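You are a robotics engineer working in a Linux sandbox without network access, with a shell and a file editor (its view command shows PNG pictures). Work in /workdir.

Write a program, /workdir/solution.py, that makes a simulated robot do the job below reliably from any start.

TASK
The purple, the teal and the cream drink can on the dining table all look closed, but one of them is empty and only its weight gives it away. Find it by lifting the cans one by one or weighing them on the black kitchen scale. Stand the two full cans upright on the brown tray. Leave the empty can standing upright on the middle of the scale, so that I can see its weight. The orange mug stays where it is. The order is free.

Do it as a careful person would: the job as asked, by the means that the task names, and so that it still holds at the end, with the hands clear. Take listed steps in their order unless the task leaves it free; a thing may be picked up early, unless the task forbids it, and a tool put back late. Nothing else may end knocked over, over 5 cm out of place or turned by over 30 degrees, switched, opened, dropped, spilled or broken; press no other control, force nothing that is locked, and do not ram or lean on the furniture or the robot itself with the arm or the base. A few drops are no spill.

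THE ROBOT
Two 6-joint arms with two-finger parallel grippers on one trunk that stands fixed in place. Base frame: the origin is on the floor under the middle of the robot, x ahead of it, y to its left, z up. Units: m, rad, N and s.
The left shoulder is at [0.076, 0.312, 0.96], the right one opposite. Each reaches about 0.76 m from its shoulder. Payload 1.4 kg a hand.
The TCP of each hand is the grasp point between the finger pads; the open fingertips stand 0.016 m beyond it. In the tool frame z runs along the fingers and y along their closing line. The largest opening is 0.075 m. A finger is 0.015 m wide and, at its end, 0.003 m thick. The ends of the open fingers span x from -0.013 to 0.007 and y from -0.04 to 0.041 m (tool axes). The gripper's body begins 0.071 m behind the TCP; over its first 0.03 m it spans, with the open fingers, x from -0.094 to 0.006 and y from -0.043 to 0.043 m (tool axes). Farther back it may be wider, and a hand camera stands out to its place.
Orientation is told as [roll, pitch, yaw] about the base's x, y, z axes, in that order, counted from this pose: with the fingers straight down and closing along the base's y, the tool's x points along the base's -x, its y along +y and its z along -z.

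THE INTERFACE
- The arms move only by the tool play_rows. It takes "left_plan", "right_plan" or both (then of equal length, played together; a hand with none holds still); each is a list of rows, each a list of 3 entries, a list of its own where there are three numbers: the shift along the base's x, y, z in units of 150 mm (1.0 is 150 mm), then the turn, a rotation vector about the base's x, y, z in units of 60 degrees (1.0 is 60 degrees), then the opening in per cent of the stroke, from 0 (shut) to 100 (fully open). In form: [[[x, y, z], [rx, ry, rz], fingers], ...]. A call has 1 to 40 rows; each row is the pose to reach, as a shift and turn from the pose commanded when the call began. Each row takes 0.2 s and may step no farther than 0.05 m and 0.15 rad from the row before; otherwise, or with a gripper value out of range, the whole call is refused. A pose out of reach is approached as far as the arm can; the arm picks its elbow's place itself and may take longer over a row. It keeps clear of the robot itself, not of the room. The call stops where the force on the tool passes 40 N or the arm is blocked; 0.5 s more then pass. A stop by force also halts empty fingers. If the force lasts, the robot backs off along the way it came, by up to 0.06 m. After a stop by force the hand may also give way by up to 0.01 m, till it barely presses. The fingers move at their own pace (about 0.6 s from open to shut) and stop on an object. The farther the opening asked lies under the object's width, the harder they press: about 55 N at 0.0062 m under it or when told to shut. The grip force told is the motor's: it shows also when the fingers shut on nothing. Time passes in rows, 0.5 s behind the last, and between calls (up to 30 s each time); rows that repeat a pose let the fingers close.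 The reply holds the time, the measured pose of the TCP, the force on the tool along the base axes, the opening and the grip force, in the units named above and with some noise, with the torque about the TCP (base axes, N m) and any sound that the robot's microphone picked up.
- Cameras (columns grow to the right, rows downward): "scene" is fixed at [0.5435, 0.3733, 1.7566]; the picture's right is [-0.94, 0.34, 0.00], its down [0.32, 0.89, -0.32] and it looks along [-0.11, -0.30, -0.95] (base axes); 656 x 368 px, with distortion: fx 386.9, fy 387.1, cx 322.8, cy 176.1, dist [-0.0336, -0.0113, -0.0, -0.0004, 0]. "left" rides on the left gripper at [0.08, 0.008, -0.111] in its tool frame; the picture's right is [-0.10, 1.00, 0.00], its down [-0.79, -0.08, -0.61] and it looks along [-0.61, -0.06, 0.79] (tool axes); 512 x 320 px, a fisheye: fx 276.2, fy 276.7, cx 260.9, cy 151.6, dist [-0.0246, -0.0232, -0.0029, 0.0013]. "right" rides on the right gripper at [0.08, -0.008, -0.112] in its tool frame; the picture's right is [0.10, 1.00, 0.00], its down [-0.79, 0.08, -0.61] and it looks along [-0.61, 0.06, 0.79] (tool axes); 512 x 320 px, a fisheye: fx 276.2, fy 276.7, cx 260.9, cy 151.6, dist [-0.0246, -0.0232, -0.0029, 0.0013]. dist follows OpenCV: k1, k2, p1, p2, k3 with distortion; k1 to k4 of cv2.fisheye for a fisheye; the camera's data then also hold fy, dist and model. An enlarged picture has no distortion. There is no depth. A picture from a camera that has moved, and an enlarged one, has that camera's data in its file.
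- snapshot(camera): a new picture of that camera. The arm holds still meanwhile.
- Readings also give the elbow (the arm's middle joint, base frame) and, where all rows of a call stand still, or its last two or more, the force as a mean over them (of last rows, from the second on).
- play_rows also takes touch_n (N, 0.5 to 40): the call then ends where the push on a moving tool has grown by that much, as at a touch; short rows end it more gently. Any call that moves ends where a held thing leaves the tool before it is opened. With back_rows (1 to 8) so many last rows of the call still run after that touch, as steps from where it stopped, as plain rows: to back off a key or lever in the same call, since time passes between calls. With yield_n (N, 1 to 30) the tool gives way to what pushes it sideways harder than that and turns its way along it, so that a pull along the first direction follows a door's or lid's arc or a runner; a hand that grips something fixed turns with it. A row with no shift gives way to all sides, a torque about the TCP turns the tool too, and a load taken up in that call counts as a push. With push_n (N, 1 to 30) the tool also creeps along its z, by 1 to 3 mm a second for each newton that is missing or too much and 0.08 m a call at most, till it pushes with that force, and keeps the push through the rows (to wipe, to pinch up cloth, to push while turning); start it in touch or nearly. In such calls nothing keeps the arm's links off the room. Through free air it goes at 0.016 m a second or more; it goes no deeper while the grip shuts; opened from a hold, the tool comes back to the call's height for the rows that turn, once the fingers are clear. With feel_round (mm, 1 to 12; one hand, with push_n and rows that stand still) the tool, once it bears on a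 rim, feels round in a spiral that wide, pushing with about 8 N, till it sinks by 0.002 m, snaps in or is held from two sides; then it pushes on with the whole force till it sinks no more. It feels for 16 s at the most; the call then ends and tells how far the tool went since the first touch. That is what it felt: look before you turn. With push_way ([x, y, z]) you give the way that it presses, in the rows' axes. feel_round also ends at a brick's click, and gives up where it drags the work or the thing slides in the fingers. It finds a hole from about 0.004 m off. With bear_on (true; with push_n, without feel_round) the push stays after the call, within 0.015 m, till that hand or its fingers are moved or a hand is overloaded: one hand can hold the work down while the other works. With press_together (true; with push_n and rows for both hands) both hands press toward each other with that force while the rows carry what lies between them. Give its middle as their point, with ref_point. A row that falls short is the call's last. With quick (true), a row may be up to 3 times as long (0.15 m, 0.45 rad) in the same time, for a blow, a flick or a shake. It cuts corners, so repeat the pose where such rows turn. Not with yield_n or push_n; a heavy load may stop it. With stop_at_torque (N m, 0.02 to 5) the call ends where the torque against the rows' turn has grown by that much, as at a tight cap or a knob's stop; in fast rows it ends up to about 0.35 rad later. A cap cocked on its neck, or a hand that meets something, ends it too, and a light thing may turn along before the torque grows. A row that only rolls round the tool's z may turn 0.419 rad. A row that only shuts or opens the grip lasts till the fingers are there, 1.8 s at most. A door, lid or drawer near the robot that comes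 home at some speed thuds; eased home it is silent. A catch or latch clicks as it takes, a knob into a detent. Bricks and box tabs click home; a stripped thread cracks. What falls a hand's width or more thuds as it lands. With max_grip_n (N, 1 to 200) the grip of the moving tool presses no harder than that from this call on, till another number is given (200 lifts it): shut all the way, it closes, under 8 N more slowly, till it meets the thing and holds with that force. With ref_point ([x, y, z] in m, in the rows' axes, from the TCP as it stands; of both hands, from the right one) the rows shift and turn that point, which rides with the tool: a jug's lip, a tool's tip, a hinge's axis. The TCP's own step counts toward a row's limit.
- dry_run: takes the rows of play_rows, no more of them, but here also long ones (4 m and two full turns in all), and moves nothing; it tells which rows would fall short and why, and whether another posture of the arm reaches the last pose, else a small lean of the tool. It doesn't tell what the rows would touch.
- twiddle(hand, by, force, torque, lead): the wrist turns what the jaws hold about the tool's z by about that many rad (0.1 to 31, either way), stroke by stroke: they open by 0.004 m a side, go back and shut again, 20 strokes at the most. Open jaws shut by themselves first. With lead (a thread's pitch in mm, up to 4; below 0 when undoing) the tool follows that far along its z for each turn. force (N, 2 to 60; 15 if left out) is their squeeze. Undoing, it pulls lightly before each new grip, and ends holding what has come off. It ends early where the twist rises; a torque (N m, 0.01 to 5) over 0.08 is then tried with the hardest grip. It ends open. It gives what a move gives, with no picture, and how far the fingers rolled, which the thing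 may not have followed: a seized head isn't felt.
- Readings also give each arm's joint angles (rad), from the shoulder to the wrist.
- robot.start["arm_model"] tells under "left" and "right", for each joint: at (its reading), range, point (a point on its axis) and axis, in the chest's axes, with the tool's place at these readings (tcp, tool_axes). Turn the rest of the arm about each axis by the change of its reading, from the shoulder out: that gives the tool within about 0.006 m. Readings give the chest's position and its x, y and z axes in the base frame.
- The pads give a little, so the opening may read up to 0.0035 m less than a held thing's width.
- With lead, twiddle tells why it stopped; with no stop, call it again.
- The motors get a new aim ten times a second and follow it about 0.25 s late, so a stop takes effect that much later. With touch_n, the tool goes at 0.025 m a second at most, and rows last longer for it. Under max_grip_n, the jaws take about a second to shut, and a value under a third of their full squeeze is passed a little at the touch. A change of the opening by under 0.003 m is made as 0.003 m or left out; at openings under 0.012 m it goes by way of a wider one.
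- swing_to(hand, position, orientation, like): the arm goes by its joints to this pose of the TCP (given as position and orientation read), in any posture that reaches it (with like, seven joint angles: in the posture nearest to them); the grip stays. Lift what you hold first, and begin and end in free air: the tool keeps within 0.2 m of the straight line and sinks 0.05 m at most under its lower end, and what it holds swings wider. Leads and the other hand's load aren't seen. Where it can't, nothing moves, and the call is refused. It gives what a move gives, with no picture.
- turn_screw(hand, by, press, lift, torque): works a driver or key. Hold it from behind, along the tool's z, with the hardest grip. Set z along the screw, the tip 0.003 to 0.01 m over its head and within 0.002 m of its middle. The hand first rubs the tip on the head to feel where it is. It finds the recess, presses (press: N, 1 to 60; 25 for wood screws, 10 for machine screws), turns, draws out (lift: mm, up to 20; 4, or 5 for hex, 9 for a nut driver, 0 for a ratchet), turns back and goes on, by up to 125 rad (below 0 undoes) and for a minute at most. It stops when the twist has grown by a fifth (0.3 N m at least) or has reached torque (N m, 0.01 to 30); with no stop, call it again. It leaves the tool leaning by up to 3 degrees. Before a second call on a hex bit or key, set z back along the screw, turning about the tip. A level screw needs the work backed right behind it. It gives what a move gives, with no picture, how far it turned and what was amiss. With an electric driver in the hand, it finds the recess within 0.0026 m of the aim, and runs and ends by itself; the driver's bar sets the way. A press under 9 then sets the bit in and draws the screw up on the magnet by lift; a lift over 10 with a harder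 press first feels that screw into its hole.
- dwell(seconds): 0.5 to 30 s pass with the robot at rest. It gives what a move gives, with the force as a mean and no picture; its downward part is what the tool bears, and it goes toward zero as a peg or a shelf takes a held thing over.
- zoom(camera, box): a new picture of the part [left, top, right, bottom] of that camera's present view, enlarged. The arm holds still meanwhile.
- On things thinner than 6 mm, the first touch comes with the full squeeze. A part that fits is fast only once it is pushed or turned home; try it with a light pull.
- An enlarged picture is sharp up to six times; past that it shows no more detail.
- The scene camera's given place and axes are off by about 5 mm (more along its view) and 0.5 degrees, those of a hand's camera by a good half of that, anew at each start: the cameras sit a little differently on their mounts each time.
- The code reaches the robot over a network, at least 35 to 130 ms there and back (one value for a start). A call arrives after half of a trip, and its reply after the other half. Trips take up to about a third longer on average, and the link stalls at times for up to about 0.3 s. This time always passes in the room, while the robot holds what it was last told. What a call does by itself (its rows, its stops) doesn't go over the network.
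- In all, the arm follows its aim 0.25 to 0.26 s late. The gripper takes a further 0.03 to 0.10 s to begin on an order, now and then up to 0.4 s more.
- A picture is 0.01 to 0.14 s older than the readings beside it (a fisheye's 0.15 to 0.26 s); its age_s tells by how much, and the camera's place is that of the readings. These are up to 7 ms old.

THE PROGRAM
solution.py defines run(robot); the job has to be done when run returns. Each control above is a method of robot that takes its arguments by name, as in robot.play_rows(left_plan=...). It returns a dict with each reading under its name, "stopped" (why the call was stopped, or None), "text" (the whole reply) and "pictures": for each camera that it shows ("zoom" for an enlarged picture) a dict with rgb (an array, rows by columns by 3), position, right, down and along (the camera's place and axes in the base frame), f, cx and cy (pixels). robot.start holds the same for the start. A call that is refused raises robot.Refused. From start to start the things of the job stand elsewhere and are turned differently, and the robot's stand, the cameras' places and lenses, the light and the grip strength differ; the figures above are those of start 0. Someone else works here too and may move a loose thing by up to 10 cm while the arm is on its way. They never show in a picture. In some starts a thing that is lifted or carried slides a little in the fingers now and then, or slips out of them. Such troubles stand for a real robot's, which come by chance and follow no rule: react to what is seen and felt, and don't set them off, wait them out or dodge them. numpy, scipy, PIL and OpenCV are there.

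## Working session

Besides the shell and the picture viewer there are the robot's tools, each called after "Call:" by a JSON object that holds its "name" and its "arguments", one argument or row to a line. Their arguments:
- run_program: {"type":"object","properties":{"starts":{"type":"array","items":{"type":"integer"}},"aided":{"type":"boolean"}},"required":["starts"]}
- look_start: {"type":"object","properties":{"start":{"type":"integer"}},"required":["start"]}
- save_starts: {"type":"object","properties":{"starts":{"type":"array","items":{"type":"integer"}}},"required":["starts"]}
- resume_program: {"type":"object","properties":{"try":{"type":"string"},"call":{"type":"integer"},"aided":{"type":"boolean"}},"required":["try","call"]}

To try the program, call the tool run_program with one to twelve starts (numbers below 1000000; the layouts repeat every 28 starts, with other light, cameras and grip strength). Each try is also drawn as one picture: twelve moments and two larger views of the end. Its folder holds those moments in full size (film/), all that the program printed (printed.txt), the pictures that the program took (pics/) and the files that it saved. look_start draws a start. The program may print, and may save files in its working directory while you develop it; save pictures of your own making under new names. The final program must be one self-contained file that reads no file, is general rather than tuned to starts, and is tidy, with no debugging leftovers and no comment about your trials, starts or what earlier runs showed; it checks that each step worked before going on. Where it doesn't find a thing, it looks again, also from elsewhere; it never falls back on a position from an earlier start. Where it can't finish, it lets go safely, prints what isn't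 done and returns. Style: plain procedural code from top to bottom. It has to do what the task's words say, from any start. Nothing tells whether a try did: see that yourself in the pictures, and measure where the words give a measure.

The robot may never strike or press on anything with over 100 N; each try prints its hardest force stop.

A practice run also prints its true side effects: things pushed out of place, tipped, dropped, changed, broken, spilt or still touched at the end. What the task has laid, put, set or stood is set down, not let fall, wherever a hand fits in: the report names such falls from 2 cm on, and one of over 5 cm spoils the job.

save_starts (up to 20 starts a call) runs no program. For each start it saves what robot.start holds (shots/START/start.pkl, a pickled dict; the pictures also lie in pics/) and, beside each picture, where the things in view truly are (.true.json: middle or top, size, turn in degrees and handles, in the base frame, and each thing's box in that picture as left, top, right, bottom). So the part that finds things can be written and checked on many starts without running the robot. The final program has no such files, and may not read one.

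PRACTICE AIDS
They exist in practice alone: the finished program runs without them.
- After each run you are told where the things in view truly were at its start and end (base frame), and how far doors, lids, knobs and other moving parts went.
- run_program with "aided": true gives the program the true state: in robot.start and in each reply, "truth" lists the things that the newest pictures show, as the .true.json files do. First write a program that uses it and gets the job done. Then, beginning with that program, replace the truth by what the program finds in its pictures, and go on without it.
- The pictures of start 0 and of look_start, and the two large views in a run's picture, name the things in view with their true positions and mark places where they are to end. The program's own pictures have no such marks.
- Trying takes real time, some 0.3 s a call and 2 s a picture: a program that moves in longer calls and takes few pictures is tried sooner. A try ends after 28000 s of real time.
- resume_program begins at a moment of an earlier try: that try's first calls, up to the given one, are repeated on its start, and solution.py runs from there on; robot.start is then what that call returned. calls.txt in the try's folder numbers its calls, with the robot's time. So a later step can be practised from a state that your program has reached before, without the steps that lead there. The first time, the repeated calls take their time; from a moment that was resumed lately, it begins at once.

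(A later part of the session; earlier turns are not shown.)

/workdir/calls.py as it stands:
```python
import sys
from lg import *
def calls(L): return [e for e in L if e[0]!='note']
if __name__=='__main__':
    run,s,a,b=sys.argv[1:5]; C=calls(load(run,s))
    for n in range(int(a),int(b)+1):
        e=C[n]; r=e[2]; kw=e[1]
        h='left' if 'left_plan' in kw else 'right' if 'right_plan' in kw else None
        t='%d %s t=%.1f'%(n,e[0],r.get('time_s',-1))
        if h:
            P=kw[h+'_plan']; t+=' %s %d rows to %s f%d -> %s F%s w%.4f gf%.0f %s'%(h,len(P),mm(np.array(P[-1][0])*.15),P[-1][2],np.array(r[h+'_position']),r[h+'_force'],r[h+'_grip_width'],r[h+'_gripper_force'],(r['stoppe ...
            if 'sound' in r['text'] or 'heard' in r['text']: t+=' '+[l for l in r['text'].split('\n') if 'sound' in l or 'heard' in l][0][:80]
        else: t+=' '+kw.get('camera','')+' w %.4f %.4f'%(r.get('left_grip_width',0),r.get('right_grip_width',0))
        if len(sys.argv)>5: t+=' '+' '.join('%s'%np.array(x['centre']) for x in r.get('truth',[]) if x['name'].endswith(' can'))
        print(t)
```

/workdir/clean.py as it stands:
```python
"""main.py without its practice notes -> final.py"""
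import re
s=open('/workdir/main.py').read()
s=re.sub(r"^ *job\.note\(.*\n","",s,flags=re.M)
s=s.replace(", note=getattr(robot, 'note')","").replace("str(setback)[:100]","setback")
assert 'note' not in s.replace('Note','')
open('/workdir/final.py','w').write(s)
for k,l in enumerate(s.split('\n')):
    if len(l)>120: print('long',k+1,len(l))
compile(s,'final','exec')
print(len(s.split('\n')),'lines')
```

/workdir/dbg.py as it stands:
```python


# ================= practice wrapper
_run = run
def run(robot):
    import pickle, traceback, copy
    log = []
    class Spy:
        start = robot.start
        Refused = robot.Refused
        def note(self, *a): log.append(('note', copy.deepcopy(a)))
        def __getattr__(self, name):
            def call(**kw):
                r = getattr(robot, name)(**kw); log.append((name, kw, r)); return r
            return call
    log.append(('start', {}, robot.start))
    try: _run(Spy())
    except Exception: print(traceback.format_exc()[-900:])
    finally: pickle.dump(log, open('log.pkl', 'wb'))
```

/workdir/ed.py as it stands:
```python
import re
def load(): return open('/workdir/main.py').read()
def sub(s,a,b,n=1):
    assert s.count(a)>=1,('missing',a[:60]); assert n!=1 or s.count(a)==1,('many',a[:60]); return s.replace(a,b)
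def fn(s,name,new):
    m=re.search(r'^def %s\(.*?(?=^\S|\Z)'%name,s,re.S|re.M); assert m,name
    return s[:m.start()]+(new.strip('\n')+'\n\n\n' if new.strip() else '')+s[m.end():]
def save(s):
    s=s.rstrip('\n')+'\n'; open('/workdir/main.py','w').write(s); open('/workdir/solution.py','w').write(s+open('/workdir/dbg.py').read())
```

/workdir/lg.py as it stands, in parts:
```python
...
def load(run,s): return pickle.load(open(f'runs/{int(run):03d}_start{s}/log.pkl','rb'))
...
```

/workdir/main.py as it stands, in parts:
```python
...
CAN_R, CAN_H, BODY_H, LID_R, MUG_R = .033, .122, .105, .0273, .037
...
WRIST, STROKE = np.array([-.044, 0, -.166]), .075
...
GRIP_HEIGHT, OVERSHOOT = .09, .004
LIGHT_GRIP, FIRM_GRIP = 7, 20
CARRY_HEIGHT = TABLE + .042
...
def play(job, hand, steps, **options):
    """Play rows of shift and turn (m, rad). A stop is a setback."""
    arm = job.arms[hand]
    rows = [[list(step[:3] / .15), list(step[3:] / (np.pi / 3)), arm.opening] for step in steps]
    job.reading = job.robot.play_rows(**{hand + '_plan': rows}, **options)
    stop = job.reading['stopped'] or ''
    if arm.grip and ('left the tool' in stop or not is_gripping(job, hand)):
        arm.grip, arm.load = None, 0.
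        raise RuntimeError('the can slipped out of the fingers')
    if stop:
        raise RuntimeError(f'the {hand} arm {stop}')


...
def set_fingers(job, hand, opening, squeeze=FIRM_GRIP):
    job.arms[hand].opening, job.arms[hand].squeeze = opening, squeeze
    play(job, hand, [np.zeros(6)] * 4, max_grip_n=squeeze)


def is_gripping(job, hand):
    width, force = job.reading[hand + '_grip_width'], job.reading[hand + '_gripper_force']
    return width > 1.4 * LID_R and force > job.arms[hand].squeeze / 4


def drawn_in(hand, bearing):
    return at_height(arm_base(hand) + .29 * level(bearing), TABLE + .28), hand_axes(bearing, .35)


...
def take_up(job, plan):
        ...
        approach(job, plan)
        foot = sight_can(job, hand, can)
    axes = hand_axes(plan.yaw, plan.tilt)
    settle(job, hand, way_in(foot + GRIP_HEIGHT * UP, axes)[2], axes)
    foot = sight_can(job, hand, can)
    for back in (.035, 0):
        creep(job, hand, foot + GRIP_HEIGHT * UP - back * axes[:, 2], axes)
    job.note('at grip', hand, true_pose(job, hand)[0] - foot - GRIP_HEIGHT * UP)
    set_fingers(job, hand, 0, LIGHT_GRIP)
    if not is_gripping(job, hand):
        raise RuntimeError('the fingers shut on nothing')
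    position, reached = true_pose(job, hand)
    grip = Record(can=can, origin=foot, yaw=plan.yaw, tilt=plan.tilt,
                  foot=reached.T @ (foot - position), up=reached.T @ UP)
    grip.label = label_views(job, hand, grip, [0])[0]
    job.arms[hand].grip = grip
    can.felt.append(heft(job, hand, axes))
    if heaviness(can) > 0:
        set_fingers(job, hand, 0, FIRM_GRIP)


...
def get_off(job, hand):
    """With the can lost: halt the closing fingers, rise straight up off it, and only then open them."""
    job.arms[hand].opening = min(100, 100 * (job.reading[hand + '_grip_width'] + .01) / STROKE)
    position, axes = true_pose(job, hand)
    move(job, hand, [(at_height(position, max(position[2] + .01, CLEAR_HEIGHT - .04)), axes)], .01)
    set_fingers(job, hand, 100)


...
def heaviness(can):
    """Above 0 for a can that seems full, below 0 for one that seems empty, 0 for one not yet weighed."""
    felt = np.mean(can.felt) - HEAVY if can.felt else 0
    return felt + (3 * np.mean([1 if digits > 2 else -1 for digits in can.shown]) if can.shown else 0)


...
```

```bash
cd /workdir && cat > gr.py <<'E'
from calls import *
import re
for run in sys.argv[1:]:
  for d in sorted(glob.glob('runs/%03d_*/log.pkl'%int(run))):
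    s=int(re.findall(r'start(\d+)',d)[0]); C=calls(pickle.load(open(d,'rb'))); prev=100
    for n,e in enumerate(C):
        if e[0]!='play_rows': continue
        h='left' if 'left_plan' in e[1] else 'right'
        if e[1].get('max_grip_n',99)<15 and e[1][h+'_plan'][-1][2]==0:
            o=[];p0=np.array(e[2][h+'_position']); 
            T=[x for x in e[2]['truth'] if x['name'].endswith(' can')]; k=np.argmin([np.linalg.norm(np.array(x['centre'])-p0) for x in T]); c0=np.array(T[k]['centre'])
            for f in C[n:n+7]:
                if f[0]=='play_rows' and h+'_plan' in f[1]:
                    r=f[2]; T2=[x for x in r['truth'] if x['name'].endswith(' can')]; x=min(T2,key=lambda x:np.linalg.norm(np.array(x['centre'])-np.array(r[h+'_position'])))
                    o.append('w%.1f f%.1f z%.0f/%.0f%s'%(1e3*r[h+'_grip_width'],r[h+'_gripper_force'],1e3*(r[h+'_position'][2]-p0[2]),1e3*(x['centre'][2]-c0[2]),' STOP' if r['stopped'] else ''))
            print(s,n,h[0],T[k]['name'][:5],' | '.join(o[:5]))
E
python gr.py 22; for s in 205 207; do python lg.py 22 $s plans setback spot heft| cut -c1-110; done
```

```text
200 20 l drink w65.4 f6.1 z0/0 | w65.4 f5.6 z20/19 | w65.4 f6.3 z37/35 | w65.3 f16.7 z37/36 | w65.3 f16.9 z40/39
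200 76 l empty w64.3 f8.0 z0/0 | w64.3 f7.9 z30/29 | w64.3 f7.4 z38/37 | w64.3 f7.7 z40/39
200 120 l drink w65.4 f6.8 z0/0 | w65.4 f6.9 z10/9 | w65.4 f6.1 z37/35 | w65.3 f16.1 z37/36 | w65.3 f16.9 z40/39
202 21 l drink w65.0 f10.7 z0/0 | w65.0 f10.3 z8/6 | w37.3 f0.2 z66/0 STOP | w47.2 f0.0 z102/0 | w74.9 f0.1 z103/0
202 44 l drink w65.0 f8.9 z0/0 | w65.0 f9.5 z10/8 | w65.0 f9.3 z35/33 | w65.0 f16.8 z37/35 | w62.0 f0.0 z60/2
202 70 l drink w64.7 f9.8 z0/0 | w64.7 f9.7 z7/5 | w64.7 f10.0 z37/34 | w64.7 f16.6 z37/35 | w64.7 f16.7 z43/40
202 114 r empty w64.4 f9.2 z0/0 | w64.4 f8.3 z29/28 | w64.4 f8.4 z37/36 | w64.4 f9.1 z42/41
202 157 l drink w65.0 f6.0 z0/0 | w65.0 f6.5 z2/0 | w65.0 f6.8 z39/36 | w65.0 f17.0 z39/37 | w65.0 f16.5 z40/37
205 21 l drink w65.6 f5.5 z0/0 | w65.3 f5.8 z17/15 | w65.3 f5.4 z35/33 | w65.3 f19.2 z35/33 | w65.3 f18.7 z42/41
205 50 l drink w65.3 f5.4 z0/0 | w65.3 f5.2 z15/14 | w65.3 f5.8 z36/34 | w65.1 f18.4 z36/35 | w65.1 f18.7 z40/38
205 93 r empty w64.0 f4.8 z0/0 | w64.0 f5.1 z26/26 | w64.0 f4.5 z37/37 | w64.0 f4.8 z45/45
205 138 l drink w65.3 f5.3 z0/0 | w65.3 f5.6 z2/0 | w65.3 f5.7 z25/23 | w65.1 f18.9 z25/22 | w65.1 f18.5 z37/34
205 184 l drink w65.6 f5.7 z0/0 | w65.6 f5.1 z5/3 | w49.3 f0.1 z70/0 STOP | w59.4 f0.0 z97/0 | w75.0 f0.1 z97/0
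205 208 l drink w66.0 f5.5 z0/0 | w66.0 f4.7 z4/2 | w66.0 f5.8 z37/36 | w65.8 f18.7 z38/37 | w65.8 f18.6 z39/38
207 39 l drink w64.9 f8.6 z0/0 | w64.9 f8.4 z14/13 | w64.9 f8.3 z36/35 | w64.7 f19.2 z36/35
207 86 r empty w64.1 f7.8 z0/0 | w64.1 f8.5 z26/26 | w64.1 f8.0 z37/37 | w64.1 f8.2 z40/40
207 130 l drink w65.1 f5.8 z0/0 | w65.6 f0.1 z26/0 | w75.0 f0.1 z113/0 | w75.0 f0.1 z113/0 | w75.0 f0.1 z128/0
207 153 l drink w65.3 f7.9 z0/0 | w65.3 f8.5 z9/8 | w65.3 f8.7 z37/35 | w65.1 f18.4 z37/35 | w65.1 f18.9 z40/38
10 plans left 0.755 t60 y-58 m14 | right 0.747 t35 y53 m20 | left 0.755 t60 y-5 m16
23 heft left W 3.32 F[-0.5, 1.2, -5.2] w 0.0653 at   -7    1   17
24 heft left W 3.64 F[-0.5, -1.7, -6.8] w 0.0653 at    0    0   35
26 spot [0.714 0.139 0.755] 0.01 [3.638]
29 setback the can slipped out of the fingers
40 plans left 0.755 t65 y-47 m11 | right 0.765 t35 y53 m31 | left 0.755 t65 y-5 m11
52 heft left W 2.82 F[-4.1, -0.6, -4.3] w 0.0653 at   -5    4   15
53 heft left W 3.13 F[2.6, 0.9, -7.8] w 0.0653 at   -1   -1   36
55 spot [0.714 0.139 0.755] 0.012 [3.638 3.135]
82 plans right 0.765 t35 y53 m31 | right 0.755 t65 y33 m6 | left 0.755 t70 y-14 m14
95 heft right W 0.56 F[0.4, -0.8, -4.9] w 0.0640 at    4    4   26
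96 heft right W -0.42 F[0.4, 0.3, -2.0] w 0.0640 at    0    0   37
97 spot [ 0.569 -0.144  0.765] 0.032 [-0.423]
127 plans left 0.755 t60 y-45 m5 | left 0.755 t70 y-14 m14
140 heft left W 2.49 F[1.5, -0.2, -6.3] w 0.0653 at   -3    1    2
141 heft left W 4.25 F[-5.6, 1.4, -5.8] w 0.0653 at   -4    2   24
143 spot [0.73  0.131 0.755] 0.014 [3.638 3.135 4.247]
174 plans left 0.755 t55 y-45 m12 | left 0.755 t70 y-14 m13
186 heft left W 3.82 F[-0.4, 1.7, -5.7] w 0.0656 at   -7    7    4
187 setback the can slipped out of the fingers
198 plans left 0.755 t55 y-45 m12 | left 0.755 t70 y-14 m13
210 heft left W 3.79 F[-0.6, 1.2, -6.1] w 0.0660 at   -8    7    3
211 heft left W 3.69 F[2.3, -1.5, -5.6] w 0.0660 at    1    0   37
213 spot [0.649 0.133 0.755] 0.012 [3.687]
15 plans left 0.755 t55 y-53 m31 | left 0.755 t50 y-108 m17 | left 0.755 t60 y-59 m15
20 setback the can is not where it was seen
29 plans left 0.755 t55 y-34 m31 | left 0.755 t50 y-108 m17 | left 0.755 t60 y-59 m14
41 heft left W 3.12 F[-0.5, 0.2, -8.4] w 0.0649 at   -5    5   14
42 heft left W 2.92 F[-0.5, -0.1, -6.3] w 0.0649 at   -1   -0   36
45 spot [0.706 0.181 0.755] 0.032 [2.916]
76 plans right 0.765 t30 y50 m22 | left 0.755 t30 y-39 m18 | left 0.755 t55 y-10 m31
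88 heft right W 0.16 F[-0.3, 0.4, -2.3] w 0.0641 at    4    1   26
89 heft right W 0.23 F[3.4, 1.3, -2.4] w 0.0641 at   -1   -0   37
90 spot [ 0.593 -0.131  0.765] 0.032 [0.233]
120 plans left 0.755 t45 y-59 m31 | left 0.755 t55 y-10 m31
132 setback the can slipped out of the fingers
143 plans left 0.755 t45 y-58 m31 | left 0.755 t55 y-10 m31
155 heft left W 3.29 F[0.8, 0.9, -7.5] w 0.0653 at   -4    8   10
156 heft left W 3.46 F[3.0, -3.6, -5.7] w 0.0653 at    1   -1   37
158 spot [0.614 0.156 0.755] 0.032 [3.457]
```

```bash
cd /workdir && python - <<'E'
from ed import *
s=load()
s=sub(s,"LIGHT_GRIP, FIRM_GRIP = 7, 20","LIGHT_GRIP, FIRM_GRIP = 7, 25")
s=sub(s,"    if heaviness(can) > 0:\n","    if heaviness(can) > .5:\n")
save(s)
E
```

```text
(no output)
```

Call:
{"name": "run_program", "arguments": {
  "starts": [212,213,214,215,216,217,218,219,220,221,222,223],
  "aided": true
}}

```text
start 212: the program ran to its end; ended at 197 s after 145 calls; force stops 0; side effects: none; picture: runs/023_start212/film.png
truly, at the start (base frame, m): drink can middle [0.334, 0.085, 0.808], turned -34.0 degrees; amenity tray middle [0.608, 0.11, 0.758], turned -7.0 degrees; drink can middle [0.307, -0.111, 0.808], turned -97.0 degrees; empty can middle [0.425, -0.081, 0.808], turned 13.0 degrees; kitchen scale pan top [0.58, -0.181, 0.765], turned 180.0 degrees; kitchen scale tare button middle [0.525, -0.077, 0.766], slid to -0.0 (shut 0.0, open 0.002); kitchen scale middle [0.58, -0.163, 0.756], turned 180.0 degrees
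truly, at the end (base frame, m): drink can middle [0.656, 0.104, 0.813], turned 9.0 degrees; amenity tray middle [0.608, 0.11, 0.758], turned -7.0 degrees; drink can middle [0.558, 0.11, 0.813], turned -56.0 degrees; empty can middle [0.576, -0.184, 0.826], turned -26.0 degrees; kitchen scale pan top [0.58, -0.181, 0.765], turned 180.0 degrees
truly, parts that move: kitchen scale tare button slides from 0 (shut) to 2 (open) mm: -0 at the start, -0 to -0 on the way, -0 at the end
Done: the full cans stand on the tray and the empty one on the scale.

start 213: the program ran to its end; ended at 197 s after 141 calls; force stops 0; side effects: none; picture: runs/023_start213/film.png
truly, at the start (base frame, m): drink can middle [0.349, 0.185, 0.808], turned -149.0 degrees; amenity tray middle [0.608, 0.202, 0.758], turned 32.0 degrees; drink can middle [0.338, -0.04, 0.808], turned -76.0 degrees; empty can middle [0.433, 0.022, 0.808], turned 80.0 degrees; kitchen scale pan top [0.58, -0.081, 0.765], turned 180.0 degrees; kitchen scale tare button middle [0.525, 0.023, 0.766], slid to -0.0 (shut 0.0, open 0.002); kitchen scale middle [0.58, -0.063, 0.756], turned 180.0 degrees
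truly, at the end (base frame, m): drink can middle [0.648, 0.226, 0.813], turned -104.0 degrees; amenity tray middle [0.608, 0.202, 0.758], turned 32.0 degrees; drink can middle [0.569, 0.164, 0.813], turned -19.0 degrees; empty can middle [0.575, -0.082, 0.826], turned 120.0 degrees; kitchen scale pan top [0.58, -0.081, 0.765], turned -180.0 degrees
truly, parts that move: kitchen scale tare button slides from 0 (shut) to 2 (open) mm: -0 at the start, -0 to -0 on the way, -0 at the end
Done: the full cans stand on the tray and the empty one on the scale.

start 214: the program ran to its end; ended at 210 s after 146 calls; force stops 0; side effects: none; picture: runs/023_start214/film.png
truly, at the start (base frame, m): drink can middle [0.344, 0.166, 0.808], turned -116.0 degrees; amenity tray middle [0.648, 0.101, 0.758], turned 1.0 degrees; drink can middle [0.354, -0.139, 0.808], turned 90.0 degrees; empty can middle [0.373, -0.046, 0.808], turned -51.0 degrees; kitchen scale pan top [0.58, -0.131, 0.765], turned 180.0 degrees; kitchen scale tare button middle [0.525, -0.027, 0.766], slid to -0.0 (shut 0.0, open 0.002); kitchen scale middle [0.58, -0.113, 0.756], turned 180.0 degrees
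truly, at the end (base frame, m): drink can middle [0.696, 0.11, 0.813], turned -79.0 degrees; amenity tray middle [0.648, 0.101, 0.758], turned 1.0 degrees; drink can middle [0.6, 0.091, 0.813], turned 126.0 degrees; empty can middle [0.581, -0.129, 0.826], turned -13.0 degrees; kitchen scale pan top [0.58, -0.131, 0.765], turned 180.0 degrees
truly, parts that move: kitchen scale tare button slides from 0 (shut) to 2 (open) mm: -0 at the start, -0 to -0 on the way, -0 at the end
Done: the full cans stand on the tray and the empty one on the scale.

start 215: the program ran to its end; ended at 434 s after 317 calls; force stops 0; side effects: guest can tipped; guest can was dropped, not set down; picture: runs/023_start215/film.png
truly, at the start (base frame, m): drink can middle [0.387, 0.234, 0.808], turned -25.0 degrees; amenity tray middle [0.631, 0.192, 0.758], turned 10.0 degrees; drink can middle [0.429, -0.088, 0.808], turned 151.0 degrees; empty can middle [0.33, 0.103, 0.808], turned 107.0 degrees; kitchen scale pan top [0.58, -0.081, 0.765], turned 180.0 degrees; kitchen scale tare button middle [0.525, 0.023, 0.766], slid to -0.0 (shut 0.0, open 0.002); kitchen scale middle [0.58, -0.063, 0.756], turned 180.0 degrees
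truly, at the end (base frame, m): drink can middle [0.671, 0.195, 0.813], turned -2.0 degrees; amenity tray middle [0.631, 0.192, 0.758], turned 10.0 degrees; drink can middle [0.429, -0.088, 0.808], turned 151.0 degrees; empty can middle [0.206, -0.096, 0.079], turned 157.0 degrees; kitchen scale pan top [0.58, -0.081, 0.765], turned 180.0 degrees
truly, parts that move: kitchen scale tare button slides from 0 (shut) to 2 (open) mm: -0 at the start, -0 to -0 on the way, -0 at the end
Setback: the can slipped out of the fingers
Setback: only 2 of the cans were found standing
Setback: only 2 of the cans were found standing
Setback: only 2 of the cans were found standing
Setback: only 2 of the cans were found standing
Setback: only 2 of the cans were found standing
Not done: the empty can was not seen standing on the middle of the scale.
Not done: 1 of the full cans not seen standing on the tray.

start 216: the program ran to its end; ended at 201 s after 144 calls; force stops 0; side effects: none; picture: runs/023_start216/film.png
truly, at the start (base frame, m): drink can middle [0.315, 0.181, 0.808], turned 143.0 degrees; amenity tray middle [0.636, 0.106, 0.758], turned -5.0 degrees; drink can middle [0.311, -0.115, 0.808], turned -139.0 degrees; empty can middle [0.387, 0.056, 0.808], turned -70.0 degrees; kitchen scale pan top [0.58, -0.131, 0.765], turned 180.0 degrees; kitchen scale tare button middle [0.525, -0.027, 0.766], slid to -0.0 (shut 0.0, open 0.002); kitchen scale middle [0.58, -0.113, 0.756], turned 180.0 degrees
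truly, at the end (base frame, m): drink can middle [0.674, 0.102, 0.813], turned -179.0 degrees; amenity tray middle [0.636, 0.106, 0.758], turned -5.0 degrees; drink can middle [0.58, 0.106, 0.813], turned -101.0 degrees; empty can middle [0.576, -0.128, 0.826], turned -90.0 degrees; kitchen scale pan top [0.58, -0.131, 0.765], turned 180.0 degrees
truly, parts that move: kitchen scale tare button slides from 0 (shut) to 2 (open) mm: -0 at the start, -0 to -0 on the way, -0 at the end
Done: the full cans stand on the tray and the empty one on the scale.

start 217: the program ran to its end; ended at 198 s after 140 calls; force stops 0; side effects: none; picture: runs/023_start217/film.png
truly, at the start (base frame, m): drink can middle [0.414, 0.251, 0.808], turned -17.0 degrees; amenity tray middle [0.68, 0.233, 0.758], turned -4.0 degrees; drink can middle [0.427, -0.09, 0.808], turned -82.0 degrees; empty can middle [0.315, 0.116, 0.808], turned -132.0 degrees; kitchen scale pan top [0.58, -0.081, 0.765], turned 180.0 degrees; kitchen scale tare button middle [0.525, 0.023, 0.766], slid to -0.0 (shut 0.0, open 0.002); kitchen scale middle [0.58, -0.063, 0.756], turned 180.0 degrees
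truly, at the end (base frame, m): drink can middle [0.731, 0.226, 0.813], turned 4.0 degrees; amenity tray middle [0.68, 0.233, 0.758], turned -4.0 degrees; drink can middle [0.635, 0.228, 0.813], turned -42.0 degrees; empty can middle [0.583, -0.08, 0.826], turned -147.0 degrees; kitchen scale pan top [0.58, -0.081, 0.765], turned -180.0 degrees
truly, parts that move: kitchen scale tare button slides from 0 (shut) to 2 (open) mm: -0 at the start, -0 to -0 on the way, -0 at the end
Done: the full cans stand on the tray and the empty one on the scale.

start 218: the program ran to its end; ended at 204 s after 142 calls; force stops 0; side effects: none; picture: runs/023_start218/film.png
truly, at the start (base frame, m): drink can middle [0.347, 0.104, 0.808], turned 33.0 degrees; amenity tray middle [0.606, 0.166, 0.758], turned -26.0 degrees; drink can middle [0.324, -0.167, 0.808], turned 63.0 degrees; empty can middle [0.387, -0.011, 0.808], turned 147.0 degrees; kitchen scale pan top [0.58, -0.131, 0.765], turned 180.0 degrees; kitchen scale tare button middle [0.525, -0.027, 0.766], slid to -0.0 (shut 0.0, open 0.002); kitchen scale middle [0.58, -0.113, 0.756], turned 180.0 degrees
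truly, at the end (base frame, m): drink can middle [0.641, 0.14, 0.813], turned 62.0 degrees; amenity tray middle [0.606, 0.166, 0.758], turned -26.0 degrees; drink can middle [0.559, 0.174, 0.813], turned 110.0 degrees; empty can middle [0.582, -0.127, 0.826], turned 134.0 degrees; kitchen scale pan top [0.58, -0.131, 0.765], turned 180.0 degrees
truly, parts that move: kitchen scale tare button slides from 0 (shut) to 2 (open) mm: -0 at the start, -0 to -0 on the way, -0 at the end
Done: the full cans stand on the tray and the empty one on the scale.

start 219: the program ran to its end; ended at 194 s after 142 calls; force stops 0; side effects: none; picture: runs/023_start219/film.png
truly, at the start (base frame, m): drink can middle [0.358, 0.209, 0.808], turned -157.0 degrees; amenity tray middle [0.587, 0.173, 0.758], turned -5.0 degrees; drink can middle [0.314, -0.119, 0.808], turned 142.0 degrees; empty can middle [0.44, 0.024, 0.808], turned -4.0 degrees; kitchen scale pan top [0.58, -0.081, 0.765], turned 180.0 degrees; kitchen scale tare button middle [0.525, 0.023, 0.766], slid to -0.0 (shut 0.0, open 0.002); kitchen scale middle [0.58, -0.063, 0.756], turned 180.0 degrees
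truly, at the end (base frame, m): drink can middle [0.626, 0.172, 0.813], turned -133.0 degrees; amenity tray middle [0.587, 0.173, 0.758], turned -5.0 degrees; drink can middle [0.525, 0.169, 0.813], turned -175.0 degrees; empty can middle [0.578, -0.084, 0.826], turned -9.0 degrees; kitchen scale pan top [0.58, -0.081, 0.765], turned 180.0 degrees
truly, parts that move: kitchen scale tare button slides from 0 (shut) to 2 (open) mm: -0 at the start, -0 to -0 on the way, -0 at the end
Done: the full cans stand on the tray and the empty one on the scale.

start 220: the program ran to its end; ended at 306 s after 210 calls; force stops 0; side effects: none; picture: runs/023_start220/film.png
truly, at the start (base frame, m): drink can middle [0.308, 0.189, 0.808], turned 169.0 degrees; amenity tray middle [0.656, 0.171, 0.758], turned -169.0 degrees; drink can middle [0.375, -0.154, 0.808], turned 2.0 degrees; empty can middle [0.382, 0.021, 0.808], turned -107.0 degrees; kitchen scale pan top [0.58, -0.081, 0.765], turned 180.0 degrees; kitchen scale tare button middle [0.525, 0.023, 0.766], slid to -0.0 (shut 0.0, open 0.002); kitchen scale middle [0.58, -0.063, 0.756], turned 180.0 degrees
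truly, at the end (base frame, m): drink can middle [0.701, 0.184, 0.813], turned -177.0 degrees; amenity tray middle [0.656, 0.171, 0.758], turned -169.0 degrees; drink can middle [0.612, 0.161, 0.813], turned 49.0 degrees; empty can middle [0.58, -0.082, 0.826], turned -110.0 degrees; kitchen scale pan top [0.58, -0.081, 0.765], turned 180.0 degrees
truly, parts that move: kitchen scale tare button slides from 0 (shut) to 2 (open) mm: -0 at the start, -0 to -0 on the way, -0 at the end
Setback: the can slipped out of the fingers
Setback: the can is not where it was seen
Setback: the can slipped out of the fingers
Done: the full cans stand on the tray and the empty one on the scale.

start 221: the program ran to its end; ended at 194 s after 141 calls; force stops 0; side effects: none; picture: runs/023_start221/film.png
truly, at the start (base frame, m): drink can middle [0.468, 0.111, 0.808], turned -107.0 degrees; amenity tray middle [0.665, 0.147, 0.758], turned -157.0 degrees; drink can middle [0.316, -0.121, 0.808], turned 101.0 degrees; empty can middle [0.303, 0.038, 0.808], turned 13.0 degrees; kitchen scale pan top [0.58, -0.131, 0.765], turned 180.0 degrees; kitchen scale tare button middle [0.525, -0.027, 0.766], slid to -0.0 (shut 0.0, open 0.002); kitchen scale middle [0.58, -0.113, 0.756], turned 180.0 degrees
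truly, at the end (base frame, m): drink can middle [0.705, 0.167, 0.813], turned -93.0 degrees; amenity tray middle [0.665, 0.147, 0.758], turned -157.0 degrees; drink can middle [0.608, 0.124, 0.813], turned 163.0 degrees; empty can middle [0.579, -0.125, 0.826], turned -25.0 degrees; kitchen scale pan top [0.58, -0.131, 0.765], turned -180.0 degrees
truly, parts that move: kitchen scale tare button slides from 0 (shut) to 2 (open) mm: -0 at the start, -0 to -0 on the way, -0 at the end
Done: the full cans stand on the tray and the empty one on the scale.

start 222: the program ran to its end; ended at 195 s after 141 calls; force stops 0; side effects: none; picture: runs/023_start222/film.png
truly, at the start (base frame, m): drink can middle [0.41, 0.164, 0.808], turned -161.0 degrees; amenity tray middle [0.59, 0.107, 0.758], turned 180.0 degrees; drink can middle [0.428, -0.1, 0.808], turned 6.0 degrees; empty can middle [0.354, 0.03, 0.808], turned 82.0 degrees; kitchen scale pan top [0.58, -0.131, 0.765], turned 180.0 degrees; kitchen scale tare button middle [0.525, -0.027, 0.766], slid to -0.0 (shut 0.0, open 0.002); kitchen scale middle [0.58, -0.113, 0.756], turned 180.0 degrees
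truly, at the end (base frame, m): drink can middle [0.639, 0.109, 0.813], turned -156.0 degrees; amenity tray middle [0.59, 0.107, 0.758], turned 180.0 degrees; drink can middle [0.546, 0.106, 0.813], turned 32.0 degrees; empty can middle [0.577, -0.132, 0.826], turned 62.0 degrees; kitchen scale pan top [0.58, -0.131, 0.765], turned 180.0 degrees
truly, parts that move: kitchen scale tare button slides from 0 (shut) to 2 (open) mm: -0 at the start, -0 to -0 on the way, -0 at the end
Done: the full cans stand on the tray and the empty one on the scale.

start 223: the program ran to its end; ended at 207 s after 141 calls; force stops 0; side effects: none; picture: runs/023_start223/film.png
truly, at the start (base frame, m): drink can middle [0.455, 0.134, 0.808], turned -4.0 degrees; amenity tray middle [0.685, 0.181, 0.758], turned -168.0 degrees; drink can middle [0.373, -0.165, 0.808], turned -21.0 degrees; empty can middle [0.394, 0.049, 0.808], turned -89.0 degrees; kitchen scale pan top [0.58, -0.131, 0.765], turned 180.0 degrees; kitchen scale tare button middle [0.525, -0.027, 0.766], slid to -0.0 (shut 0.0, open 0.002); kitchen scale middle [0.58, -0.113, 0.756], turned 180.0 degrees
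truly, at the end (base frame, m): drink can middle [0.708, 0.192, 0.813], turned 50.0 degrees; amenity tray middle [0.685, 0.181, 0.758], turned -168.0 degrees; drink can middle [0.635, 0.154, 0.813], turned 52.0 degrees; empty can middle [0.581, -0.131, 0.826], turned -107.0 degrees
truly, parts that move: kitchen scale tare button slides from 0 (shut) to 2 (open) mm: -0 at the start, -0 to -0 on the way, -0 at the end
Done: the full cans stand on the tray and the empty one on the scale.
```

```bash
cd /workdir && python lg.py 23 215 plans sighted "at grip" heft spot route carried slide setback | head -40 | cut -c1-130; python gr.py 23 | grep -E "^(215|220) "
```

```text
10 plans left 0.755 t45 y-32 m31 | left 0.755 t45 y-57 m31 | left 0.755 t45 y-37 m31
15 sighted left 0.86 full   -6   -4   -4 / -1.1   1.3   0.1  resid    1   -0   -0
16 carried    1   -1   -0
17 sighted left 0.86 full    0    2   -0 / -0.1   0.1   0.1  resid    0   -1    0
19 at grip    1   -0    1
22 heft left W 2.36 F[0.2, 0.7, -6.3] w 0.0649 at   -6    2   17
23 heft left W 2.35 F[-0.3, -0.3, -6.5] w 0.0649 at   -1   -1   34
25 spot [0.671 0.189 0.755] 0.032 [2.346]
25 route room 0.041
26 carried   -0    0   -1
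27 slide 0.001 0.93621576
28 carried   -1    4    0
29 slide 0.0 0.88483393
30 carried   -0   -1    0
31 slide 0.004 0.8221687
32 carried    3    0   -0
34 slide 0.0 0.7941403
36 carried    3   -1    4
37 carried   -3    0   -1
56 plans right 0.765 t45 y56 m31 | left 0.755 t40 y-47 m29 | left 0.755 t45 y-10 m31
61 sighted right 0.88 full  -10   -2    3 /  1.1  -1.8   1.6  resid    1    1   -0
62 carried   -2    2    0
63 sighted right 0.85 full   -0   -2    0 /  0.1  -0.0   0.2  resid    0    1    0
65 at grip    0   -0    0
68 heft right W 0.01 F[1.0, 1.3, -2.8] w 0.0643 at    4    6   29
69 heft right W -0.28 F[-0.1, 0.7, -4.6] w 0.0643 at    0   -1   35
70 spot [ 0.578 -0.086  0.765] 0.032 [-0.282]
70 route room 0.018
71 setback the can slipped out of the fingers
125 setback only 2 of the cans were found standing
173 setback only 2 of the cans were found standing
221 setback only 2 of the cans were found standing
269 setback only 2 of the cans were found standing
317 setback only 2 of the cans were found standing
215 20 l drink w64.9 f10.0 z0/0 | w64.9 f10.5 z17/16 | w64.9 f10.5 z34/33 | w64.9 f20.5 z35/34 | w64.9 f21.2 z41/40
215 66 r empty w64.3 f7.9 z0/0 | w64.3 f7.6 z29/28 | w64.3 f7.4 z35/34 | w64.9 f0.1 z43/42 | w75.1 f0.0 z109/0
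220 21 l drink w65.9 f6.8 z0/0 | w65.9 f6.7 z19/18 | w65.9 f6.4 z35/34 | w65.8 f23.2 z36/36 | w65.8 f22.7 z40/40
220 66 l drink w65.3 f7.2 z0/0 | w65.3 f6.7 z13/12 | w65.3 f7.0 z35/34 | w65.0 f22.9 z36/34 | w65.6 f0.0 z53/4
220 90 l drink w65.9 f6.5 z0/0 | w65.8 f6.5 z13/12 | w65.8 f6.0 z34/33 | w65.4 f22.3 z36/34 | w65.4 f21.2 z41/40
220 133 r empty w63.7 f9.9 z0/0 | w62.6 f19.8 z30/29 | w62.6 f5.6 z36/36 | w62.6 f6.1 z41/41
220 177 l drink w65.9 f6.6 z0/0 | w65.8 f7.3 z3/1 | w65.8 f7.0 z36/33 | w65.6 f23.1 z36/34 | w65.6 f23.0 z42/40
```

```bash
cd /workdir && python calls.py 23 215 66 78 t | cut -c1-230; python - <<'E'
from calls import *
C=calls(load(23,215))
for n in (69,71,72,73):
    print(n,[ (x['name'],x['centre'],x.get('tilt')) for x in C[n][2]['truth'] if 'empty' in x['name']], [l for l in C[n][2]['text'].split('\n') if 'heard' in l or 'stop' in l])
E
python calls.py 23 220 131 137 | cut -c1-200; ls runs/023_start215/film
```

```text
66 play_rows t=97.6 right 4 rows to    0    0    0 f0 -> [0.337 0.103 0.835] F[-1.7, -2.6, 1.2] w0.0643 gf8  [0.671 0.195 0.813] [ 0.429 -0.088  0.808] [0.333 0.101 0.808]
67 snapshot t=-1.0 right w 0.0000 0.0000 [0.671 0.195 0.813] [ 0.429 -0.088  0.808] [0.333 0.101 0.808]
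68 play_rows t=99.2 right 5 rows to    5    7   40 f0 -> [0.341 0.109 0.864] F[1.0, 1.3, -2.8] w0.0643 gf8  [0.671 0.195 0.813] [ 0.429 -0.088  0.808] [0.336 0.108 0.836]
69 play_rows t=100.2 right 2 rows to   -3   -6    7 f0 -> [0.337 0.102 0.87 ] F[-0.1, 0.7, -4.6] w0.0643 gf7  [0.671 0.195 0.813] [ 0.429 -0.088  0.808] [0.332 0.101 0.842]
70 snapshot t=-1.0 scene w 0.0000 0.0000 [0.671 0.195 0.813] [ 0.429 -0.088  0.808] [0.332 0.101 0.842]
71 play_rows t=102.0 right 1 rows to    0    0    7 f0 -> [0.337 0.103 0.878] F[-0.7, -1.2, -3.8] w0.0649 gf0  [0.671 0.195 0.813] [ 0.429 -0.088  0.808] [0.333 0.102 0.85 ]
72 play_rows t=103.9 right 7 rows to   -0   -0   66 f99 -> [0.337 0.103 0.944] F[0.1, -0.6, -2.7] w0.0751 gf0  heard: thud, thud [0.671 0.195 0.813] [ 0.429 -0.088  0.808] [ 0.206 -0.096  0.079]
73 play_rows t=105.3 right 4 rows to    0    0    0 f100 -> [0.337 0.103 0.944] F[1.0, -0.3, -2.8] w0.0751 gf0  [0.671 0.195 0.813] [ 0.429 -0.088  0.808] [ 0.206 -0.096  0.079]
74 play_rows t=106.9 right 5 rows to  -11  -17   10 f100 -> [0.329 0.09  0.96 ] F[3.2, 3.2, 0.5] w0.0751 gf0  [0.671 0.195 0.813] [ 0.429 -0.088  0.808] [ 0.206 -0.096  0.079]
75 play_rows t=108.0 right 3 rows to  -15  -20   24 f100 -> [0.315 0.07  0.985] F[5.4, 6.3, 1.8] w0.0751 gf0  [0.671 0.195 0.813] [ 0.429 -0.088  0.808] [ 0.206 -0.096  0.079]
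76 play_rows t=109.8 right 6 rows to  -81 -125   47 f100 -> [ 0.232 -0.056  1.032] F[2.0, 2.6, 2.2] w0.0751 gf0  [0.671 0.195 0.813] [ 0.429 -0.088  0.808] [ 0.206 -0.096  0.079]
77 play_rows t=114.5 right 21 rows to    4 -471   -9 f100 -> [ 0.234 -0.526  1.024] F[-1.7, 3.5, -4.4] w0.0751 gf0  [0.671 0.195 0.813] [ 0.429 -0.088  0.808] [ 0.206 -0.096  0.079]
78 snapshot t=-1.0 scene w 0.0000 0.0000 [0.671 0.195 0.813] [ 0.429 -0.088  0.808] [ 0.206 -0.096  0.079]
69 [('empty can', [0.332, 0.101, 0.842], 0)] []
71 [('empty can', [0.333, 0.102, 0.85], 0)] []
72 [('empty can', [0.206, -0.096, 0.079], 90)] ['heard: thud, thud']
73 [('empty can', [0.206, -0.096, 0.079], 90)] []
131 play_rows t=199.0 right 4 rows to    8   12  -14 f100 -> [0.372 0.008 0.863] F[-4.1, -3.6, 2.0] w0.0750 gf0 
132 play_rows t=201.0 right 7 rows to   17   17  -26 f100 -> [0.388 0.026 0.838] F[-2.7, -2.2, 0.8] w0.0750 gf0 
133 play_rows t=203.2 right 4 rows to    0    0    0 f0 -> [0.389 0.027 0.838] F[-1.7, -1.8, 1.1] w0.0637 gf10 
134 snapshot t=-1.0 right w 0.0000 0.0000
135 play_rows t=205.6 right 5 rows to    6    6   40 f0 -> [0.395 0.032 0.868] F[-1.0, -1.6, -4.3] w0.0626 gf20 
136 play_rows t=206.6 right 2 rows to   -7   -5    6 f0 -> [0.389 0.028 0.874] F[0.9, 0.6, -3.0] w0.0626 gf6 
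137 snapshot t=-1.0 scene w 0.0000 0.0000
00_0s.png
01_18s.png
02_40s.png
03_68s.png
04_91s.png
05_115s.png
06_140s.png
07_177s.png
08_220s.png
09_291s.png
10_362s.png
11_434s.png
```

```bash
cd /workdir && cat > ge.py <<'E'
from calls import *
import re
N={}
for run in sys.argv[1:]:
  for d in sorted(glob.glob('runs/%03d_*/log.pkl'%int(run))):
    s=int(re.findall(r'start(\d+)',d)[0]); C=calls(pickle.load(open(d,'rb'))); lim=0; last=None; t0=0
    for n,e in enumerate(C):
        if e[0]!='play_rows': continue
        h='left' if 'left_plan' in e[1] else 'right'; r=e[2]
        if e[1][h+'_plan'][-1][2]!=0: last=None; continue
        w,f=1e3*r[h+'_grip_width'],r[h+'_gripper_force']
        T=[x for x in r.get('truth',[]) if x['name'].endswith(' can')]
        x=min(T,key=lambda x:np.linalg.norm(np.array(x['centre'])-np.array(r[h+'_position']))) if T else dict(name='?',centre=[0,0,0])
        dz=1e3*(r[h+'_position'][2]-x['centre'][2])
        if 'max_grip_n' in e[1]:
            lim=e[1]['max_grip_n']
            if last is None: t0=r['time_s']
        elif last and last[1]>2:
            N[lim,x['name'][:5]]=N.get((lim,x['name'][:5]),0)+1
            if abs(f-last[1])>3.5: print(run,s,n,x['name'][:5],'lim',lim,'t+%.1f'%(r['time_s']-t0),'w %.1f->%.1f f %.1f->%.1f dz %.0f->%.0f'%(last[0],w,last[1],f,last[2],dz),(r['stopped'] or '')[:40])
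        last=(w,f,dz)
print(N)
E
python ge.py 7 8 9 10 11 12 13 14 19 20 21 22 23
```

```text
7 3 114 drink lim 20 t+10.8 w 65.9->44.6 f 16.2->0.2 dz 14->73 stopped in row 7 (left hand): the held t
7 6 22 drink lim 20 t+3.8 w 65.1->42.3 f 17.9->0.0 dz 32->102 stopped in row 5 (left hand): the held t
7 8 117 drink lim 20 t+9.0 w 65.1->47.1 f 17.2->0.1 dz 33->88 stopped in row 8 (right hand): the held 
8 3 77 empty lim 20 t+5.5 w 63.7->63.7 f 16.1->21.1 dz 32->32 
8 8 110 drink lim 20 t+5.9 w 65.0->52.1 f 16.0->0.1 dz 46->109 stopped in row 1 (left hand): the held t
8 8 139 drink lim 20 t+8.2 w 65.0->38.4 f 16.8->0.1 dz 43->107 stopped in row 6 (left hand): the held t
9 3 108 drink lim 20 t+10.5 w 65.2->35.6 f 16.7->0.1 dz 24->94 stopped in row 5 (left hand): the held t
9 3 137 drink lim 20 t+9.8 w 65.5->47.5 f 16.2->0.1 dz 23->85 stopped in row 5 (left hand): the held t
10 31 40 drink lim 20 t+5.1 w 65.5->65.9 f 16.5->0.0 dz 17->65 
10 36 29 drink lim 20 t+3.8 w 65.8->44.9 f 16.9->0.1 dz 30->77 stopped in row 3 (left hand): the held t
14 64 130 drink lim 20 t+4.2 w 65.4->44.4 f 16.6->0.1 dz 45->111 stopped in row 6 (left hand): the held t
14 92 111 drink lim 20 t+4.1 w 64.8->51.1 f 17.1->0.1 dz 39->108 stopped in row 6 (left hand): the held t
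20 1037 24 drink lim 20 t+3.1 w 65.5->66.1 f 15.9->0.0 dz 37->86 
21 202 110 drink lim 20 t+1.7 w 65.0->65.7 f 17.9->0.1 dz 40->56 
22 202 24 drink lim 7 t+4.8 w 65.0->37.3 f 10.3->0.2 dz 40->104 stopped in row 5 (left hand): the held t
22 202 50 drink lim 20 t+6.6 w 65.0->62.0 f 16.8->0.0 dz 38->94 
22 205 29 drink lim 20 t+9.8 w 65.3->29.5 f 18.7->0.0 dz 20->77 stopped in row 7 (left hand): the held t
22 205 187 drink lim 7 t+4.3 w 65.6->49.3 f 5.1->0.1 dz 18->86 stopped in row 6 (left hand): the held t
22 207 132 drink lim 7 t+1.6 w 65.1->65.6 f 5.8->0.1 dz 38->63 
23 215 71 empty lim 7 t+4.4 w 64.3->64.9 f 7.4->0.1 dz 28->28 
23 220 29 drink lim 25 t+8.7 w 65.8->50.4 f 22.7->0.0 dz 30->87 stopped in row 8 (left hand): the held t
23 220 72 drink lim 25 t+6.5 w 65.0->65.6 f 22.9->0.0 dz 40->87 
23 220 135 empty lim 7 t+2.4 w 63.7->62.6 f 9.9->19.8 dz 30->31 
23 220 136 empty lim 7 t+3.4 w 62.6->62.6 f 19.8->5.6 dz 31->30 
{(20, 'drink'): 2549, (20, 'empty'): 1266, (7, 'drink'): 77, (7, 'empty'): 251, (25, 'drink'): 336}
```

```bash
cd /workdir && cat > e14.py <<'E'
from ed import *
s=load()
s=sub(s,"LIGHT_GRIP, FIRM_GRIP = 7, 25","SOFT_TOUCH, LIGHT_GRIP, FIRM_GRIP = 7, 13, 25")
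s=sub(s,"""    stop = job.reading['stopped'] or ''
    if arm.grip and ('left the tool' in stop or not is_gripping(job, hand)):
        arm.grip, arm.load = None, 0.
""","""    stop = job.reading['stopped'] or ''
    if arm.grip and has_lost_can(job, hand):
        arm.grip, arm.load = None, 0.
""")
s=sub(s,"def drawn_in(hand, bearing):",'''def has_lost_can(job, hand):
    """Fingers that go slack at a can's width may still have it between them, so those are read a second time."""
    if 'left the tool' in (job.reading['stopped'] or ''):
        return True
    if not is_gripping(job, hand) and job.reading[hand + '_grip_width'] > 1.9 * CAN_R:
        job.reading = job.robot.dwell(seconds=1.5)
    return not is_gripping(job, hand)


def drawn_in(hand, bearing):''')
s=sub(s,"    set_fingers(job, hand, 0, LIGHT_GRIP)\n","    for squeeze in (SOFT_TOUCH, LIGHT_GRIP):\n        set_fingers(job, hand, 0, squeeze)\n")
s=sub(s,"""    job.arms[hand].opening = min(100, 100 * (job.reading[hand + '_grip_width'] + .01) / STROKE)
""","""    set_fingers(job, hand, min(100, 100 * (job.reading[hand + '_grip_width'] + .01) / STROKE))
""")
s=sub(s,"halt the closing fingers, rise straight up off it, and only then open them.","halt the closing fingers, rise straight up off it, and only then open them wide.")
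save(s)
E
python e14.py && python clean.py && grep -n "def get_off" -A7 main.py
```

```text
1105 lines
992:def get_off(job, hand):
993-    """With the can lost: halt the closing fingers, rise straight up off it, and only then open them wide."""
994-    set_fingers(job, hand, min(100, 100 * (job.reading[hand + '_grip_width'] + .01) / STROKE))
995-    position, axes = true_pose(job, hand)
996-    move(job, hand, [(at_height(position, max(position[2] + .01, CLEAR_HEIGHT - .04)), axes)], .01)
997-    set_fingers(job, hand, 100)
998-
999-
```

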